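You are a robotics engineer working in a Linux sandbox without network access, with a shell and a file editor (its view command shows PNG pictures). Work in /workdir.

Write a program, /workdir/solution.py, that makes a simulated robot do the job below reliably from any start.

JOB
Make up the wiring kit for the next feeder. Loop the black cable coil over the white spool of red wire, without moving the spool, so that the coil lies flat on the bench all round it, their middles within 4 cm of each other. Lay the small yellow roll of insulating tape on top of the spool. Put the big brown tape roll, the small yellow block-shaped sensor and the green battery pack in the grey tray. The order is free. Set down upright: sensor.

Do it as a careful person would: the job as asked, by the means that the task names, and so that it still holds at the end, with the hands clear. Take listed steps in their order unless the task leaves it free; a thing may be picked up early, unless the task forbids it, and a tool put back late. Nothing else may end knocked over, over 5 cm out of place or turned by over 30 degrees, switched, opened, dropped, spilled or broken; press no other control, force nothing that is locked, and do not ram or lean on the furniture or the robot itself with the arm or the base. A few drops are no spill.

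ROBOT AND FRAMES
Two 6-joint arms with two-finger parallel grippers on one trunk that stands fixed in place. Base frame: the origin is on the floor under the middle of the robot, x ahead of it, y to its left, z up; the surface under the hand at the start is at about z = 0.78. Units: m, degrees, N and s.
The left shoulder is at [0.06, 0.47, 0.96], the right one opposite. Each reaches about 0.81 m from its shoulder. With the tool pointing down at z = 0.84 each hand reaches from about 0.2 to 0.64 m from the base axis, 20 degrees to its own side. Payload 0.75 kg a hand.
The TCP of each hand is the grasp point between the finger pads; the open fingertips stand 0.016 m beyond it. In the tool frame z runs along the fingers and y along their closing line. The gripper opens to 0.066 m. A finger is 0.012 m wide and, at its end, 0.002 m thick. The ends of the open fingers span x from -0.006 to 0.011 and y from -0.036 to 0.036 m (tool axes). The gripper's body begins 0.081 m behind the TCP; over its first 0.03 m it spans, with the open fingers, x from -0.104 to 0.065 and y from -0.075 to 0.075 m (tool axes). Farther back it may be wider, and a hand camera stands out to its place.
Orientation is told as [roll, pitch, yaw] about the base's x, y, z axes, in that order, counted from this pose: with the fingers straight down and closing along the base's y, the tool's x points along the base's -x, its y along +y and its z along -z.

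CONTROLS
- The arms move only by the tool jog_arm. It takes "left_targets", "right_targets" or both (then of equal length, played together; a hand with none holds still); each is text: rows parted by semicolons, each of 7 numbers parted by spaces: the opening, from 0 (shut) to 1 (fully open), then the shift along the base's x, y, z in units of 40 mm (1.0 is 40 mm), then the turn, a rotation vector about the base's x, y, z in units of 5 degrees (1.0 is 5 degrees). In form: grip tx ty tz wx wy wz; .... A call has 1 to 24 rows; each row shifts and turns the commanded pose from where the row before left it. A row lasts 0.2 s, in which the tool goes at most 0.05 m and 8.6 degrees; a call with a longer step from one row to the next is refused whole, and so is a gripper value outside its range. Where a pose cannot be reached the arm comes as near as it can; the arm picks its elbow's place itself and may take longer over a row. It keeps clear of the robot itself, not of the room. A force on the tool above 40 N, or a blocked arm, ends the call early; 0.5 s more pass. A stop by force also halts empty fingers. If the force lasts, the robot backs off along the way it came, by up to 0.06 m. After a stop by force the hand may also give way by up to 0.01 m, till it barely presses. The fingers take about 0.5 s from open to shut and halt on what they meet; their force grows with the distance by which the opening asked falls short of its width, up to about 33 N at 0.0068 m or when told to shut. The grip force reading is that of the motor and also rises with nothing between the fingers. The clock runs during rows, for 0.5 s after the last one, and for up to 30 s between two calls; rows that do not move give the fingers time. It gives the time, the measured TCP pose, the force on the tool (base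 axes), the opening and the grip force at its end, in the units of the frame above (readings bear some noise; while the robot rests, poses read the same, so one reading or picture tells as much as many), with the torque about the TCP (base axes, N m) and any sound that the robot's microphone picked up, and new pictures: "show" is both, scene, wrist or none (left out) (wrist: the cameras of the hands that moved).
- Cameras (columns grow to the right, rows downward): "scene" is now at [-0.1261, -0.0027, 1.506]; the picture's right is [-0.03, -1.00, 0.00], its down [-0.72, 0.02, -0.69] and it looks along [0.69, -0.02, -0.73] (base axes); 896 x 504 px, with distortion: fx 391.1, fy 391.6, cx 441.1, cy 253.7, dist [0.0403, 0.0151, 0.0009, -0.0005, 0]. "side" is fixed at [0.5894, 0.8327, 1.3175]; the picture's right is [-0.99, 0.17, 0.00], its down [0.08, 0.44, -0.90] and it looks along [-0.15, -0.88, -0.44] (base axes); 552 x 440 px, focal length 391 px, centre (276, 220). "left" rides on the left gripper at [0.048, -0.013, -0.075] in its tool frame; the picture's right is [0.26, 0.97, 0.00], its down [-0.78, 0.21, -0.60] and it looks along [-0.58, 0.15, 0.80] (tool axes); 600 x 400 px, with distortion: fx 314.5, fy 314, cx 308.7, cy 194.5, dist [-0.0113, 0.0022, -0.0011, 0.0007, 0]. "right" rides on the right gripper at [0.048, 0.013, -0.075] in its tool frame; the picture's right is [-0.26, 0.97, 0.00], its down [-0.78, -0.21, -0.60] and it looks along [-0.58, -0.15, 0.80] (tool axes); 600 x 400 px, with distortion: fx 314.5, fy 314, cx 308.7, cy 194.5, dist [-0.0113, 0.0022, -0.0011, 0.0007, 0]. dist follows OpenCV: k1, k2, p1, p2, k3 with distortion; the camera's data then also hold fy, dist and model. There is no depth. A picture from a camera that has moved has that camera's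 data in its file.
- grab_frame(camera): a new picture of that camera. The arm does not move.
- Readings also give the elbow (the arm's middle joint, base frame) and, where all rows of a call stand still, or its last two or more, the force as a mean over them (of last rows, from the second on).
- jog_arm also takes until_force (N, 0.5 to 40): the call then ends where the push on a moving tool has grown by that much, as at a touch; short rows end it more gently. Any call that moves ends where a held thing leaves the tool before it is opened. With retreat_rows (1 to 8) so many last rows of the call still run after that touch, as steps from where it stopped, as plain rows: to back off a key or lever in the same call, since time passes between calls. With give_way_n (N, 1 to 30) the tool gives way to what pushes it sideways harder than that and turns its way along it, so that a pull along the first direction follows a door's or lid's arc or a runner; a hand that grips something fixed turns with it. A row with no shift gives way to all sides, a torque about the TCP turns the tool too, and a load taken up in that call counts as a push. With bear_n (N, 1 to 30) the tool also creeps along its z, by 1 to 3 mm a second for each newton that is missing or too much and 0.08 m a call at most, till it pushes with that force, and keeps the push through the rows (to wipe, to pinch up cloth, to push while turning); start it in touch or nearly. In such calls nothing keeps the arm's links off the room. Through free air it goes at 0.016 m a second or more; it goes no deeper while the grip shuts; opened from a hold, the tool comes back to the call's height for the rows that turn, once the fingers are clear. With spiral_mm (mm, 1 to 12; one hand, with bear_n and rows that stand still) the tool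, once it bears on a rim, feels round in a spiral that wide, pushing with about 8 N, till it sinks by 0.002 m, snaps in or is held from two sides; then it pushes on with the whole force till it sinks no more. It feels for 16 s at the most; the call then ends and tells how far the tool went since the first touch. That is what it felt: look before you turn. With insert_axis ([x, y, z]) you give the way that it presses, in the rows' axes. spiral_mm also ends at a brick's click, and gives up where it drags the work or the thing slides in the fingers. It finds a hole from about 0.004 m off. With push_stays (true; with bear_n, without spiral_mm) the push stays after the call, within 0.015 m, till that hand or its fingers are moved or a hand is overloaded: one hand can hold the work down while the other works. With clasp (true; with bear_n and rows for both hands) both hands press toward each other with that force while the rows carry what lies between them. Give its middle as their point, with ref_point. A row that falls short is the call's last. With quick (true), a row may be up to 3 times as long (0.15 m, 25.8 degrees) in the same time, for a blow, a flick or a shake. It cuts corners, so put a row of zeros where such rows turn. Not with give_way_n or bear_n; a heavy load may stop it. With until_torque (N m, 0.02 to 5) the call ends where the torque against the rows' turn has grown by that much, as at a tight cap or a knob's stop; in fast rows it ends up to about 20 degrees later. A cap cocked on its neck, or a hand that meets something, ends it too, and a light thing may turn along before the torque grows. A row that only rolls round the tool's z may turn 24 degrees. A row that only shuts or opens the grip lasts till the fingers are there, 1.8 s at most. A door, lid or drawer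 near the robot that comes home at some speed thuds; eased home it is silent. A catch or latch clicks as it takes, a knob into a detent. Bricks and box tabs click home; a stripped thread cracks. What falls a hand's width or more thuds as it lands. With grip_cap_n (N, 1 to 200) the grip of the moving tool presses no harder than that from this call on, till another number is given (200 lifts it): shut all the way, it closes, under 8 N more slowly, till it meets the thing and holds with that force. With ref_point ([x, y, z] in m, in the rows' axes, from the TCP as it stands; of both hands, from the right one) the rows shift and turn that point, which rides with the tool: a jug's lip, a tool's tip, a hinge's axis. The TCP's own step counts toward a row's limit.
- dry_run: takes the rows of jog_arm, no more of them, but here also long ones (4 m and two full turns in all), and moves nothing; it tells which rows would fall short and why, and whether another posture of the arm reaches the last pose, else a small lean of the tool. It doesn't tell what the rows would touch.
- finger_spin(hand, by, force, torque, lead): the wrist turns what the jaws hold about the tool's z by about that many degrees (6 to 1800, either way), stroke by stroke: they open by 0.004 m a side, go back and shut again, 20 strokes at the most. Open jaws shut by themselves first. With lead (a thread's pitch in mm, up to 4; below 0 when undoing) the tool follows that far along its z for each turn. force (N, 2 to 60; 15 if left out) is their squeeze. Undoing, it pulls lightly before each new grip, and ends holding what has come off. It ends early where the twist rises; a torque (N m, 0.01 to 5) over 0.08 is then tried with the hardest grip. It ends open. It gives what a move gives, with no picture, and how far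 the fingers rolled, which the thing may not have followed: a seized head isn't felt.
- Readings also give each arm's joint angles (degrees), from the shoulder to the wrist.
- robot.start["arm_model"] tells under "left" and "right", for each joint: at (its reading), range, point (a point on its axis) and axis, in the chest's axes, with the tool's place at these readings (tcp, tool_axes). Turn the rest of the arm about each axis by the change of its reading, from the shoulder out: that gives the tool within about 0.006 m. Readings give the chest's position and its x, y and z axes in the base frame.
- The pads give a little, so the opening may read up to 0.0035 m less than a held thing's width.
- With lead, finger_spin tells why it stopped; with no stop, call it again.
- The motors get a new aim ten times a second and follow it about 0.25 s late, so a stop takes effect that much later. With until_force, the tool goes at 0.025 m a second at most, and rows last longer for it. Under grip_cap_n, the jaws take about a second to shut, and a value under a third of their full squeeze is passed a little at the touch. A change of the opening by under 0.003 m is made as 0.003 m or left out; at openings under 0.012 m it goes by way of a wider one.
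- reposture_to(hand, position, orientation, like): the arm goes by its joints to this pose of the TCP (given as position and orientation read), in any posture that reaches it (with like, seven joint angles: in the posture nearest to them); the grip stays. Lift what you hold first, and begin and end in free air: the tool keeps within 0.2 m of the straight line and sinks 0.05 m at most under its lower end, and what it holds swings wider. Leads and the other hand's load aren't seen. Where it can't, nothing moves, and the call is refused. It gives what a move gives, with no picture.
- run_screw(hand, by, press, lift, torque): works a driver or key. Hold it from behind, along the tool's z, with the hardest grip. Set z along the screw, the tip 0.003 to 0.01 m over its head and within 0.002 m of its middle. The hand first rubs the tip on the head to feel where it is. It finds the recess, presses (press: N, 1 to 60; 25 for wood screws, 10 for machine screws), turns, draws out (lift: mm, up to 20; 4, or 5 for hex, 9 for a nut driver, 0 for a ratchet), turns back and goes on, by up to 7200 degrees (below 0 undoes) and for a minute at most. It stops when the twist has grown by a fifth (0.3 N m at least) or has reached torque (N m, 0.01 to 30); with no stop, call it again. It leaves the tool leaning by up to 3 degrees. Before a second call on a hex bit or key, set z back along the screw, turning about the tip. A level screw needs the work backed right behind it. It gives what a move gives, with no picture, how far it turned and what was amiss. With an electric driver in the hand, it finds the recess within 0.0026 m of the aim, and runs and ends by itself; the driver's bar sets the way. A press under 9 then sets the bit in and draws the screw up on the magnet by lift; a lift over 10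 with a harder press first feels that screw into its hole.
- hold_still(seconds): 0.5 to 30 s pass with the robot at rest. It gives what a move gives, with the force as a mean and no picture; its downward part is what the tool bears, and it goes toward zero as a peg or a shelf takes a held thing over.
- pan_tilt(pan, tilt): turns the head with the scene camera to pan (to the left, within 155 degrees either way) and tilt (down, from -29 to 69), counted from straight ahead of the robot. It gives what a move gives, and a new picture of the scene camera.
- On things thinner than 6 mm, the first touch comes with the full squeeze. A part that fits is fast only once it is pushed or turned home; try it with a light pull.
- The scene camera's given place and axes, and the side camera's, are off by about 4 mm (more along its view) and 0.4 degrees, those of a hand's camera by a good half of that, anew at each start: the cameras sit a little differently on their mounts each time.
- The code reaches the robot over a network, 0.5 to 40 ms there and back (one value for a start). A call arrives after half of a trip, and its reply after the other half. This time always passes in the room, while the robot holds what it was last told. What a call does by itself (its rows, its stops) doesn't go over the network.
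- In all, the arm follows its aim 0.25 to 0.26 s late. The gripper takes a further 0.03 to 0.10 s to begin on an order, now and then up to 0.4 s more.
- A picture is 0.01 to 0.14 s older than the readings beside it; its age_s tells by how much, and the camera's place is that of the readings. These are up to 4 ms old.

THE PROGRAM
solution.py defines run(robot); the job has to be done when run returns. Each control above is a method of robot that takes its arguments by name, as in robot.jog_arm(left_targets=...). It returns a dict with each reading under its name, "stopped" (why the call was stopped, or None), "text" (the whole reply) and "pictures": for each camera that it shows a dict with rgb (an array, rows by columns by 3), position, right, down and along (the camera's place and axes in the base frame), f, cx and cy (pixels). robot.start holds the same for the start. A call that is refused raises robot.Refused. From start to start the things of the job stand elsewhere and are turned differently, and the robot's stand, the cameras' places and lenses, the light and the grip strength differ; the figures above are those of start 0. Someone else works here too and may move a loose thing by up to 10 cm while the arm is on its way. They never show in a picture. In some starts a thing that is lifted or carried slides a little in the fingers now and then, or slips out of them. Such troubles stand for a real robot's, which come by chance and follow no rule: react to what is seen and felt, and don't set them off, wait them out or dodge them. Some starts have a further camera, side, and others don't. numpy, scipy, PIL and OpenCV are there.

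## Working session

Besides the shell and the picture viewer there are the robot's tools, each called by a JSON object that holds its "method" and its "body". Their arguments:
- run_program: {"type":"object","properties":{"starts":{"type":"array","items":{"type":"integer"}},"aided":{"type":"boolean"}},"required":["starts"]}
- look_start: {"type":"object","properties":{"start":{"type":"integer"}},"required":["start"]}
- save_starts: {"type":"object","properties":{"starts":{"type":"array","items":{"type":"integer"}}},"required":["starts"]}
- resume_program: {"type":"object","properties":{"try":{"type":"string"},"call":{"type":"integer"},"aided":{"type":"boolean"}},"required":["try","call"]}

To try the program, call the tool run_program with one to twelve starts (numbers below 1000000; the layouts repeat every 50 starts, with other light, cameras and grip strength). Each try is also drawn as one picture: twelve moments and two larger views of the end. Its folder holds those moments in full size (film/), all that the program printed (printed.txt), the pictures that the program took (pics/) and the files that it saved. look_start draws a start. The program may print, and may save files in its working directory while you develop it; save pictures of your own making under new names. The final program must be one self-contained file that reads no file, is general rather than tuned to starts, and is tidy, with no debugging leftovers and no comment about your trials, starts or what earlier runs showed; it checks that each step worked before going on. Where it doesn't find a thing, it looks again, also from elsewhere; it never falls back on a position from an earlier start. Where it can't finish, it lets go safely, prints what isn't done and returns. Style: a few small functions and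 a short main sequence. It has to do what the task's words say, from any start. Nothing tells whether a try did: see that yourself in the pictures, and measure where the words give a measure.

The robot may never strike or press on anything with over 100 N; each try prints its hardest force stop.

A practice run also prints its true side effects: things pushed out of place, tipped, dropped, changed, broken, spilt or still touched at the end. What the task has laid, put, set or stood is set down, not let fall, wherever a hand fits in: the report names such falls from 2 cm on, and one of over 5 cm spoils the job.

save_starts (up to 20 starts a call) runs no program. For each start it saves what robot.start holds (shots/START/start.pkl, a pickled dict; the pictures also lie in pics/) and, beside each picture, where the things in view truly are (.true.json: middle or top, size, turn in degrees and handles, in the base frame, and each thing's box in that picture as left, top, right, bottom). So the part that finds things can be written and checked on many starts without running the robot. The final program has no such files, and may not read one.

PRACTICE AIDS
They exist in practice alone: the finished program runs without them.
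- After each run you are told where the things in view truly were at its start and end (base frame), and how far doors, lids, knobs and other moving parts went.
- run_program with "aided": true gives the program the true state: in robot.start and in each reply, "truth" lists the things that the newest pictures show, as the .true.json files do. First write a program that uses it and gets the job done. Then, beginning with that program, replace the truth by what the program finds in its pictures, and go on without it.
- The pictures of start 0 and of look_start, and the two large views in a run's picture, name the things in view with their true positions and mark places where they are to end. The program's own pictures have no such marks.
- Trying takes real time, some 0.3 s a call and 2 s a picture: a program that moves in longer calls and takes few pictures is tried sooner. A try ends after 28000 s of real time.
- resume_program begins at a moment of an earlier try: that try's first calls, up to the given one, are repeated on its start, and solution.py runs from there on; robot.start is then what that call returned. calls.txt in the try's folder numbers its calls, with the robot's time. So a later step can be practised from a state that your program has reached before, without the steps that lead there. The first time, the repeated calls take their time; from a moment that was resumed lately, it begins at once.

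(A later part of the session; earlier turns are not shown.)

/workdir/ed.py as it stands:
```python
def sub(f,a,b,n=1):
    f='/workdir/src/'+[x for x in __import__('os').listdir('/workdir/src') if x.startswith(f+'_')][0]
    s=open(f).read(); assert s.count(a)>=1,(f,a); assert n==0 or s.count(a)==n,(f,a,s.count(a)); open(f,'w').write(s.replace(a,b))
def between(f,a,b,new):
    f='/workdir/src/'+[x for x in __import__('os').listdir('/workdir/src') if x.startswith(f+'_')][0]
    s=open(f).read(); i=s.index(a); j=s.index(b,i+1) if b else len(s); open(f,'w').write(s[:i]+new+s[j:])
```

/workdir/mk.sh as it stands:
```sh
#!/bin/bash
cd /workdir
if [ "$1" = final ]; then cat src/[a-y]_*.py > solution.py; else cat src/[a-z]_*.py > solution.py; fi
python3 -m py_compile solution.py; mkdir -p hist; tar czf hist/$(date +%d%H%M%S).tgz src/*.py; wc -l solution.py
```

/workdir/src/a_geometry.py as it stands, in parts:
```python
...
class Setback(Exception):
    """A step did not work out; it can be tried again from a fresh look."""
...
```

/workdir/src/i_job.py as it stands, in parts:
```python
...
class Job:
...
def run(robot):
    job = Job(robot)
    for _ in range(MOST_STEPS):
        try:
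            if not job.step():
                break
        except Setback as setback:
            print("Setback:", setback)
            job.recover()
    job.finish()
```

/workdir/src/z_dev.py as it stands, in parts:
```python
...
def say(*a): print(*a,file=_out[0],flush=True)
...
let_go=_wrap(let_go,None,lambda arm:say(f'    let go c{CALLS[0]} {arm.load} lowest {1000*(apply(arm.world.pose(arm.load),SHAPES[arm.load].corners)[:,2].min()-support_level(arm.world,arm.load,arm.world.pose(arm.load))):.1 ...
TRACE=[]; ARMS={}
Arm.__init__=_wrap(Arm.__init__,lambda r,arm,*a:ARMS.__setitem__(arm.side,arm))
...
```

{"method": "run_program", "body": {"starts": [23,1,2,6,7], "aided": true}}

```text
start 23: the program ran to its end; ended at 166 s after 78 calls; force stops 0; side effects: none; picture: runs/024_start23/film.png
truly, at the start (base frame, m): tied cable coil middle [0.401, -0.266, 0.805], turned -1.0 degrees; assembly bench near end top [0.6, -0.15, 0.78], turned -180.0 degrees; insulating tape middle [0.251, -0.065, 0.789], turned 114.0 degrees; wire spool middle [0.367, -0.082, 0.812], turned -180.0 degrees; tape roll middle [0.273, 0.117, 0.804], turned 59.0 degrees; parts tray top [0.582, 0.208, 0.784], turned -88.0 degrees; new photo sensor middle [0.285, 0.272, 0.797], turned -44.0 degrees; driver battery middle [0.38, 0.401, 0.804], turned -14.0 degrees; parts tray middle [0.582, 0.208, 0.795], turned -88.0 degrees; rubber stamp middle [0.4, 0.5, 0.819], turned -180.0 degrees
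truly, at the end (base frame, m): tied cable coil middle [0.375, -0.082, 0.805], turned 12.0 degrees; assembly bench near end top [0.6, -0.15, 0.78], turned -180.0 degrees; insulating tape middle [0.368, -0.081, 0.853], turned 100.0 degrees; wire spool middle [0.367, -0.082, 0.812], turned -180.0 degrees; tape roll middle [0.273, 0.117, 0.804], turned 59.0 degrees; parts tray top [0.582, 0.208, 0.784], turned -88.0 degrees; new photo sensor middle [0.285, 0.272, 0.797], turned -44.0 degrees; driver battery middle [0.38, 0.401, 0.804], turned -14.0 degrees; test feeder plug middle [0.4, -0.55, 0.828], turned -180.0 degrees; rubber stamp middle [0.4, 0.5, 0.819], turned -180.0 degrees; ink pad middle [0.36, 0.67, 0.788], turned -180.0 degrees; test feeder outfeed shaft middle [0.454, -0.777, 0.896], turned to 0.0 degrees (shut 0.0, open 360.0); test feeder outfeed shaft middle [0.489, -0.777, 0.913], turned to 0.0 degrees (shut 0.0, open 360.0); test feeder outfeed shaft middle [0.526, -0.777, 0.931], turned to 0.0 degrees (shut 0.0, open 360.0); test feeder outfeed shaft middle [0.561, -0.777, 0.949], turned to 0.0 degrees (shut 0.0, open 360.0); test feeder gate knob middle [0.551, -0.808, 1.138], turned to 90.0 degrees (shut 0.0, open 180.0)
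truly, parts that move: test feeder outfeed shaft turns from 0 (shut) to 360 (open) degrees: 0 at the start, 0 to 0 on the way, 0 at the end; test feeder outfeed shaft turns from 0 (shut) to 360 (open) degrees: 0 at the start, 0 to 0 on the way, 0 at the end; test feeder outfeed shaft turns from 0 (shut) to 360 (open) degrees: 0 at the start, 0 to 0 on the way, 0 at the end; test feeder outfeed shaft turns from 0 (shut) to 360 (open) degrees: 0 at the start, 0 to 0 on the way, 0 at the end; test feeder gate knob turns from 0 (shut) to 180 (open) degrees: 90 at the start, 90 to 90 on the way, 90 at the end; test feeder outfeed shaft turns from 0 (shut) to 360 (open) degrees: 0 at the start, 0 to 0 on the way, 0 at the end; test feeder outfeed shaft turns from 0 (shut) to 360 (open) degrees: 0 at the start, 0 to 0 on the way, 0 at the end

start 1: the program ran to its end; ended at 168 s after 81 calls; force stops 0; side effects: none; picture: runs/024_start1/film.png
truly, at the start (base frame, m): tied cable coil middle [0.4, -0.396, 0.805], turned 83.0 degrees; assembly bench near end top [0.6, -0.25, 0.78], turned -180.0 degrees; insulating tape middle [0.29, -0.211, 0.789], turned -74.0 degrees; wire spool middle [0.413, -0.185, 0.812], turned -180.0 degrees; tape roll middle [0.374, 0.096, 0.804], turned -17.0 degrees; parts tray top [0.522, 0.098, 0.784], turned 90.0 degrees; new photo sensor middle [0.219, 0.253, 0.797], turned -131.0 degrees; driver battery middle [0.265, 0.33, 0.804], turned -176.0 degrees; parts tray middle [0.522, 0.098, 0.795], turned 90.0 degrees; rubber stamp middle [0.4, 0.4, 0.819], turned -180.0 degrees; pliers middle [0.649, 0.308, 0.788], turned 180.0 degrees
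truly, at the end (base frame, m): tied cable coil middle [0.421, -0.199, 0.805], turned 52.0 degrees; assembly bench near end top [0.6, -0.25, 0.78], turned -180.0 degrees; insulating tape middle [0.41, -0.201, 0.853], turned -88.0 degrees; wire spool middle [0.415, -0.188, 0.812], turned 180.0 degrees; tape roll middle [0.374, 0.096, 0.804], turned -17.0 degrees; parts tray top [0.522, 0.098, 0.784], turned 90.0 degrees; new photo sensor middle [0.219, 0.253, 0.797], turned -131.0 degrees; driver battery middle [0.265, 0.33, 0.804], turned -176.0 degrees; test feeder plug middle [0.4, -0.65, 0.828], turned -180.0 degrees; ink pad middle [0.36, 0.57, 0.788], turned -180.0 degrees; rubber stamp middle [0.4, 0.4, 0.819], turned -180.0 degrees; test feeder outfeed shaft middle [0.454, -0.877, 0.896], turned to 0.0 degrees (shut 0.0, open 360.0); test feeder outfeed shaft middle [0.489, -0.877, 0.913], turned to 0.0 degrees (shut 0.0, open 360.0); test feeder outfeed shaft middle [0.526, -0.877, 0.931], turned to 0.0 degrees (shut 0.0, open 360.0); test record pad middle [0.62, 0.59, 0.783], turned -180.0 degrees; test feeder outfeed shaft middle [0.561, -0.877, 0.949], turned to 0.0 degrees (shut 0.0, open 360.0)
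truly, parts that move: test feeder outfeed shaft turns from 0 (shut) to 360 (open) degrees: 0 at the start, 0 to 0 on the way, 0 at the end; test feeder outfeed shaft turns from 0 (shut) to 360 (open) degrees: 0 at the start, 0 to 0 on the way, 0 at the end; test feeder outfeed shaft turns from 0 (shut) to 360 (open) degrees: 0 at the start, 0 to 0 on the way, 0 at the end; test feeder outfeed shaft turns from 0 (shut) to 360 (open) degrees: 0 at the start, 0 to 0 on the way, 0 at the end; test feeder outfeed shaft turns from 0 (shut) to 360 (open) degrees: 0 at the start, 0 to 0 on the way, 0 at the end; test feeder outfeed shaft turns from 0 (shut) to 360 (open) degrees: 0 at the start, 0 to 0 on the way, 0 at the end; test feeder gate slides from 0 (shut) to 8 (open) mm: 3.7 at the start, 3.7 to 3.7 on the way, 3.7 at the end; test feeder gate knob turns from 0 (shut) to 180 (open) degrees: 90 at the start, 90 to 90 on the way, 90 at the end

start 2: the program ran to its end; ended at 198 s after 100 calls; force stops 0; side effects: none; picture: runs/024_start2/film.png
truly, at the start (base frame, m): tied cable coil middle [0.492, -0.366, 0.805], turned 83.0 degrees; assembly bench near end top [0.65, -0.2, 0.78], turned 180.0 degrees; insulating tape middle [0.354, -0.177, 0.789], turned -151.0 degrees; wire spool middle [0.468, -0.122, 0.812], turned 180.0 degrees; tape roll middle [0.338, 0.132, 0.804], turned 113.0 degrees; parts tray top [0.659, 0.155, 0.784], turned -73.0 degrees; new photo sensor middle [0.274, 0.351, 0.797], turned 126.0 degrees; driver battery middle [0.506, 0.244, 0.804], turned -43.0 degrees; rubber stamp middle [0.45, 0.45, 0.819], turned 180.0 degrees; parts tray middle [0.659, 0.155, 0.795], turned -73.0 degrees; pliers middle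 [0.699, 0.357, 0.788], turned 180.0 degrees
truly, at the end (base frame, m): tied cable coil middle [0.455, -0.129, 0.805], turned 30.0 degrees; assembly bench near end top [0.65, -0.2, 0.78], turned 180.0 degrees; insulating tape middle [0.467, -0.128, 0.853], turned -152.0 degrees; wire spool middle [0.468, -0.13, 0.812], turned -179.0 degrees; tape roll middle [0.338, 0.132, 0.804], turned 113.0 degrees; parts tray top [0.659, 0.155, 0.784], turned -73.0 degrees; new photo sensor middle [0.274, 0.351, 0.797], turned 126.0 degrees; driver battery middle [0.506, 0.244, 0.804], turned -43.0 degrees; test feeder plug middle [0.45, -0.6, 0.828], turned 180.0 degrees; rubber stamp middle [0.45, 0.45, 0.819], turned 180.0 degrees; ink pad middle [0.41, 0.62, 0.788], turned 180.0 degrees; test feeder outfeed shaft middle [0.504, -0.827, 0.896], turned to 0.0 degrees (shut 0.0, open 360.0); test feeder outfeed shaft middle [0.539, -0.827, 0.913], turned to 0.0 degrees (shut 0.0, open 360.0); test feeder outfeed shaft middle [0.575, -0.827, 0.931], turned to 0.0 degrees (shut 0.0, open 360.0); test feeder outfeed shaft middle [0.611, -0.827, 0.949], turned to 0.0 degrees (shut 0.0, open 360.0); test feeder gate knob middle [0.6, -0.858, 1.138], turned to 90.0 degrees (shut 0.0, open 180.0)
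truly, parts that move: test feeder outfeed shaft turns from 0 (shut) to 360 (open) degrees: 0 at the start, 0 to 0 on the way, 0 at the end; test feeder outfeed shaft turns from 0 (shut) to 360 (open) degrees: 0 at the start, 0 to 0 on the way, 0 at the end; test feeder gate knob turns from 0 (shut) to 180 (open) degrees: 90 at the start, 90 to 90 on the way, 90 at the end; test feeder gate slides from 0 (shut) to 8 (open) mm: 3.7 at the start, 3.7 to 3.7 on the way, 3.7 at the end; test feeder outfeed shaft turns from 0 (shut) to 360 (open) degrees: 0 at the start, 0 to 0 on the way, 0 at the end; test feeder outfeed shaft turns from 0 (shut) to 360 (open) degrees: 0 at the start, 0 to 0 on the way, 0 at the end; test feeder outfeed shaft turns from 0 (shut) to 360 (open) degrees: 0 at the start, 0 to 0 on the way, 0 at the end; test feeder outfeed shaft turns from 0 (shut) to 360 (open) degrees: 0 at the start, 0 to 0 on the way, 0 at the end

start 6: the program ran to its end; ended at 192 s after 96 calls; force stops 0; side effects: none; picture: runs/024_start6/film.png
truly, at the start (base frame, m): tied cable coil middle [0.45, -0.32, 0.805], turned -180.0 degrees; assembly bench near end top [0.65, -0.15, 0.78], turned -180.0 degrees; insulating tape middle [0.32, -0.03, 0.789], turned 77.0 degrees; wire spool middle [0.448, -0.098, 0.812], turned -180.0 degrees; tape roll middle [0.386, 0.176, 0.804], turned -134.0 degrees; parts tray top [0.621, 0.164, 0.784], turned 37.0 degrees; new photo sensor middle [0.274, 0.315, 0.797], turned -172.0 degrees; driver battery middle [0.547, 0.448, 0.804], turned 31.0 degrees; parts tray middle [0.621, 0.164, 0.795], turned 37.0 degrees; rubber stamp middle [0.45, 0.5, 0.819], turned -180.0 degrees; pliers middle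 [0.699, 0.408, 0.788], turned 180.0 degrees
truly, at the end (base frame, m): tied cable coil middle [0.439, -0.1, 0.805], turned -138.0 degrees; assembly bench near end top [0.65, -0.15, 0.78], turned -180.0 degrees; insulating tape middle [0.448, -0.099, 0.853], turned 62.0 degrees; wire spool middle [0.448, -0.098, 0.812], turned 180.0 degrees; tape roll middle [0.386, 0.176, 0.804], turned -134.0 degrees; parts tray top [0.621, 0.164, 0.784], turned 37.0 degrees; new photo sensor middle [0.274, 0.315, 0.797], turned -172.0 degrees; driver battery middle [0.547, 0.448, 0.804], turned 31.0 degrees; test feeder plug middle [0.45, -0.55, 0.828], turned -180.0 degrees; rubber stamp middle [0.45, 0.5, 0.819], turned -180.0 degrees; ink pad middle [0.41, 0.67, 0.788], turned -180.0 degrees; test feeder outfeed shaft middle [0.504, -0.777, 0.896], turned to 0.0 degrees (shut 0.0, open 360.0); test feeder outfeed shaft middle [0.539, -0.777, 0.913], turned to 0.0 degrees (shut 0.0, open 360.0); test feeder outfeed shaft middle [0.576, -0.777, 0.931], turned to 0.0 degrees (shut 0.0, open 360.0); test feeder gate knob middle [0.601, -0.808, 1.138], turned to 90.0 degrees (shut 0.0, open 180.0); test feeder outfeed shaft middle [0.611, -0.777, 0.949], turned to 0.0 degrees (shut 0.0, open 360.0)
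truly, parts that move: test feeder outfeed shaft turns from 0 (shut) to 360 (open) degrees: 0 at the start, 0 to 0 on the way, 0 at the end; test feeder outfeed shaft turns from 0 (shut) to 360 (open) degrees: 0 at the start, 0 to 0 on the way, 0 at the end; test feeder outfeed shaft turns from 0 (shut) to 360 (open) degrees: 0 at the start, 0 to 0 on the way, 0 at the end; test feeder outfeed shaft turns from 0 (shut) to 360 (open) degrees: 0 at the start, 0 to 0 on the way, 0 at the end; test feeder gate knob turns from 0 (shut) to 180 (open) degrees: 90 at the start, 90 to 90 on the way, 90 at the end; test feeder gate slides from 0 (shut) to 8 (open) mm: 3.7 at the start, 3.7 to 3.7 on the way, 3.7 at the end

start 7: the program ran to its end; ended at 188 s after 99 calls; force stops 0; side effects: none; picture: runs/024_start7/film.png
truly, at the start (base frame, m): tied cable coil middle [0.546, -0.313, 0.805], turned 176.0 degrees; assembly bench near end top [0.65, -0.2, 0.78], turned -180.0 degrees; insulating tape middle [0.305, -0.167, 0.789], turned 176.0 degrees; wire spool middle [0.56, -0.071, 0.812], turned -180.0 degrees; tape roll middle [0.297, 0.011, 0.804], turned 128.0 degrees; parts tray top [0.627, 0.123, 0.784], turned 141.0 degrees; new photo sensor middle [0.364, 0.252, 0.797], turned 73.0 degrees; driver battery middle [0.453, 0.278, 0.804], turned 92.0 degrees; rubber stamp middle [0.45, 0.45, 0.819], turned -180.0 degrees; parts tray middle [0.627, 0.123, 0.795], turned 141.0 degrees
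truly, at the end (base frame, m): tied cable coil middle [0.544, -0.066, 0.805], turned -151.0 degrees; assembly bench near end top [0.65, -0.2, 0.78], turned -180.0 degrees; insulating tape middle [0.559, -0.071, 0.853], turned 114.0 degrees; wire spool middle [0.559, -0.071, 0.812], turned 180.0 degrees; tape roll middle [0.297, 0.011, 0.804], turned 128.0 degrees; parts tray top [0.627, 0.123, 0.784], turned 141.0 degrees; new photo sensor middle [0.364, 0.252, 0.797], turned 73.0 degrees; driver battery middle [0.453, 0.278, 0.804], turned 92.0 degrees; test feeder plug middle [0.45, -0.6, 0.828], turned -180.0 degrees; ink pad middle [0.41, 0.62, 0.788], turned -180.0 degrees; rubber stamp middle [0.45, 0.45, 0.819], turned -180.0 degrees; test feeder outfeed shaft middle [0.504, -0.827, 0.896], turned to 0.0 degrees (shut 0.0, open 360.0); test feeder outfeed shaft middle [0.539, -0.827, 0.913], turned to 0.0 degrees (shut 0.0, open 360.0); test feeder outfeed shaft middle [0.576, -0.827, 0.931], turned to 0.0 degrees (shut 0.0, open 360.0); test feeder outfeed shaft middle [0.611, -0.827, 0.949], turned to 0.0 degrees (shut 0.0, open 360.0); test feeder gate knob middle [0.601, -0.858, 1.138], turned to 90.0 degrees (shut 0.0, open 180.0)
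truly, parts that move: test feeder outfeed shaft turns from 0 (shut) to 360 (open) degrees: 0 at the start, 0 to 0 on the way, 0 at the end; test feeder outfeed shaft turns from 0 (shut) to 360 (open) degrees: 0 at the start, 0 to 0 on the way, 0 at the end; test feeder outfeed shaft turns from 0 (shut) to 360 (open) degrees: 0 at the start, 0 to 0 on the way, 0 at the end; test feeder outfeed shaft turns from 0 (shut) to 360 (open) degrees: 0 at the start, 0 to 0 on the way, 0 at the end; test feeder outfeed shaft turns from 0 (shut) to 360 (open) degrees: 0 at the start, 0 to 0 on the way, 0 at the end; test feeder gate knob turns from 0 (shut) to 180 (open) degrees: 90 at the start, 90 to 90 on the way, 90 at the end; test feeder gate slides from 0 (shut) to 8 (open) mm: 3.7 at the start, 3.7 to 3.7 on the way, 3.7 at the end; test feeder outfeed shaft turns from 0 (shut) to 360 (open) degrees: 0 at the start, 0 to 0 on the way, 0 at the end
```

```bash
cd /workdir && cat > cl.sh <<'E'
for d in runs/$1_*; do echo == $d; sed -n '/PLAN coil/,/PLAN \(roll\|None\)/p' $d/out.txt | grep -oE 'PLAN [a-zA-Z]* [a-z]*|WEAK.*|coil@s\*[^)]*\)|(spoo|tape)@.:moved[^)]*\)|sag [0-9]*|let go.*|Setback.*|!!.{0,80}|move c.*' | sed 's/coil@s\*://' | tr '\n' '|' | fold -w 250; echo; done
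E
bash cl.sh 024
```

```text
== runs/024_start1
PLAN coil right|WEAK 5.0|moved0.75/0.9e(0,0,2 tilt 40/39)|moved0.69/0.9e(3,-2,-1 tilt 59/59)|0.75/0.9e(0,-1,1 tilt 60/62)|tape@s:moved0.62/0.7e(2,-4,0)|0.73/0.9e(1,-1,0 tilt 62/63)|sag 4|0.68/0.9e(0,-1,1 tilt 61/62)|0.73/0.9e(1,-1,1 tilt 61/62)|!! 76
 stopped in row 14 (right hand): the held thing left the tool; the commanded |Setback: the right arm stopped: stopped in row 14 (right hand): the held thing left the tool; the commanded pose is now the measured one|PLAN None none|
== runs/024_start2
PLAN coil right|move c44 tol 0.002 miss [-0.9  2.2 -1.8] [ 0.3 -0.1  0.1] F [-19.9, -0.5, 3.1]|moved0.65/0.8e(-2,2,0 tilt 14/12)|WEAK 5.0|moved0.74/0.9e(-6,5,3 tilt 68/67)|0.61/0.7e(-4,4,2 tilt 62/60)|moved0.58/0.5e(15,-7,6 tilt 57/58)|moved0.52/0.7e
(-6,1,5 tilt 61/57)|sag 20|0.71/0.8e(-8,3,5 tilt 58/57)|move c77 tol 0.002 miss [-0.5 -0.3 -3.4] [-0.2  0.3  0.5] F [-16.1, -10.0, -9.1]|0.73/0.7e(-8,2,6 tilt 60/59)|move c80 tol 0.002 miss [-1.1 -0.1 -3.4] [-0.4  0.3 -0.1] F [15.0, 9.8, -0.8]|let go
 c91 coil lowest 2.9 tilt 1.8 F [1.1, -1.9, 13.6] 0.0409|PLAN None none|
== runs/024_start23
PLAN coil right|0.70/0.8e(3,-1,2 tilt 8/6)|WEAK 6.0|moved0.85/0.8e(-4,0,7 tilt 45/43)|0.82/0.8e(-4,-1,7 tilt 35/35)|0.81/0.9e(-4,-2,7 tilt 41/40)|sag 19|0.77/0.8e(-1,-2,7 tilt 35/34)|0.79/0.8e(-2,-2,6 tilt 35/33)|let go c69 coil lowest 12.6 tilt 0.9 
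F [2.4, -3.7, 10.5] 0.0417|PLAN None none|
== runs/024_start6
PLAN coil right|moved0.76/0.5e(-3,1,-3 tilt 8/8)|WEAK 6.0|moved0.52/0.6e(-3,-1,1 tilt 56/54)|moved0.46/0.6e(-9,3,6 tilt 51/48)|0.71/0.8e(-8,3,5 tilt 41/41)|0.58/0.6e(-5,4,3 tilt 47/47)|sag 18|0.63/0.7e(-3,3,3 tilt 45/45)|0.49/0.6e(-4,2,4 tilt 46/46)|
let go c87 coil lowest 2.3 tilt 1.0 F [-2.0, -1.4, 17.8] 0.0451|PLAN None none|
== runs/024_start7
PLAN coil right|moved0.48/0.6e(2,-3,0 tilt 11/15)|WEAK 5.0|moved0.45/0.6e(3,-7,4 tilt 53/51)|0.39/0.7e(4,-5,5 tilt 40/38)|sag 22|move c72 tol 0.002 miss [0.9 1.4 6.3] [ 0.4 -0.2  0. ] F [0.5, -0.2, -3.6]|0.50/0.7e(3,-4,5 tilt 40/38)|0.53/0.6e(2,-4,4 
tilt 40/37)|let go c89 coil lowest 5.5 tilt 1.5 F [-2.0, -4.6, 15.2] 0.0421|PLAN None none|
```

```bash
cd /workdir && cat > e1.py <<'E'
from ed import *
sub('i','''        except Setback as setback:
            print("Setback:", setback)
''','''        except (Setback, robot.Refused, ValueError, LookupError) as setback:
            print("Setback:", setback)
''')
sub('z','''TRACE=[]; ARMS={}''','''_step=Job.step
def _st(self):
    try: return _step(self)
    except Setback: raise
    except Exception: say('CRASH',traceback.format_exc()); raise
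Job.step=_st
TRACE=[]; ARMS={}''')
E
python3 e1.py; ./mk.sh; cat sm.py | head -30
```

```text
1735 solution.py
import sys,glob,re
def summ(d):
    out=[]; worst=0
    for l in open(d+'/out.txt'):
        l=l.strip()
        if l.startswith('PLAN'):
            a=l.split(); out.append(f"| {a[1]} "+(f'{a[2][0]}{a[4]} t{a[6]}' if len(a)>3 else 'none'))
        elif re.match(r'L\d+ ',l):
            n=l.split()[0]
            for m in re.findall(r'[a-z]{4}@.\*?:(?:moved|gone|found)[^ ]*(?: tilt [^ ]*)?',l):
                if 'found' in m and n=='L0' and float(m.split('found')[1][:4])>.4: continue
                out.append(n+':'+m)
            held=re.findall(r'[a-z]{4}@.\*:[^ ]*?(e\([^)]*\))',l)
            if held: last=held[-1]
        elif l.startswith('shut'): out.append('w'+l.split()[3])
        elif l.startswith('goal'):
            if 'coil' in l: out.append('sag'+l.split('sag')[1].split()[0])
        elif l.startswith('let go'):
            a=l.split(); out.append(f"down[{locals().get('last','')} low{a[5]} t{a[7]}]")
        elif l.startswith('move'):
            a=re.findall(r'-?\d+\.\d*',l)
            if max(abs(float(x)) for x in a[1:4])>max(6,2500*float(a[0])): out.append('{'+l.split()[1]+' miss '+' '.join(a[1:4])+'}')
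        elif l.startswith('!!'): out.append('!!'+re.sub(r'stopped in row \d+ | \(the readings.*|; the commanded.*one','',l[2:])[:110].replace('the force on the tool passed its limit at','F').replace(' hand)',')'))
        elif 'arm stopped' in l: pass
        else: out.append('<'+l[:150].replace('Setback: ','').replace(' is not where it was','')+'>')
    return ' '.join(out)
for a in sys.argv[1:]:
    for d in sorted(glob.glob(f'/workdir/runs/{a}*')): print('==',d.split('/')[-1],summ(d))
```

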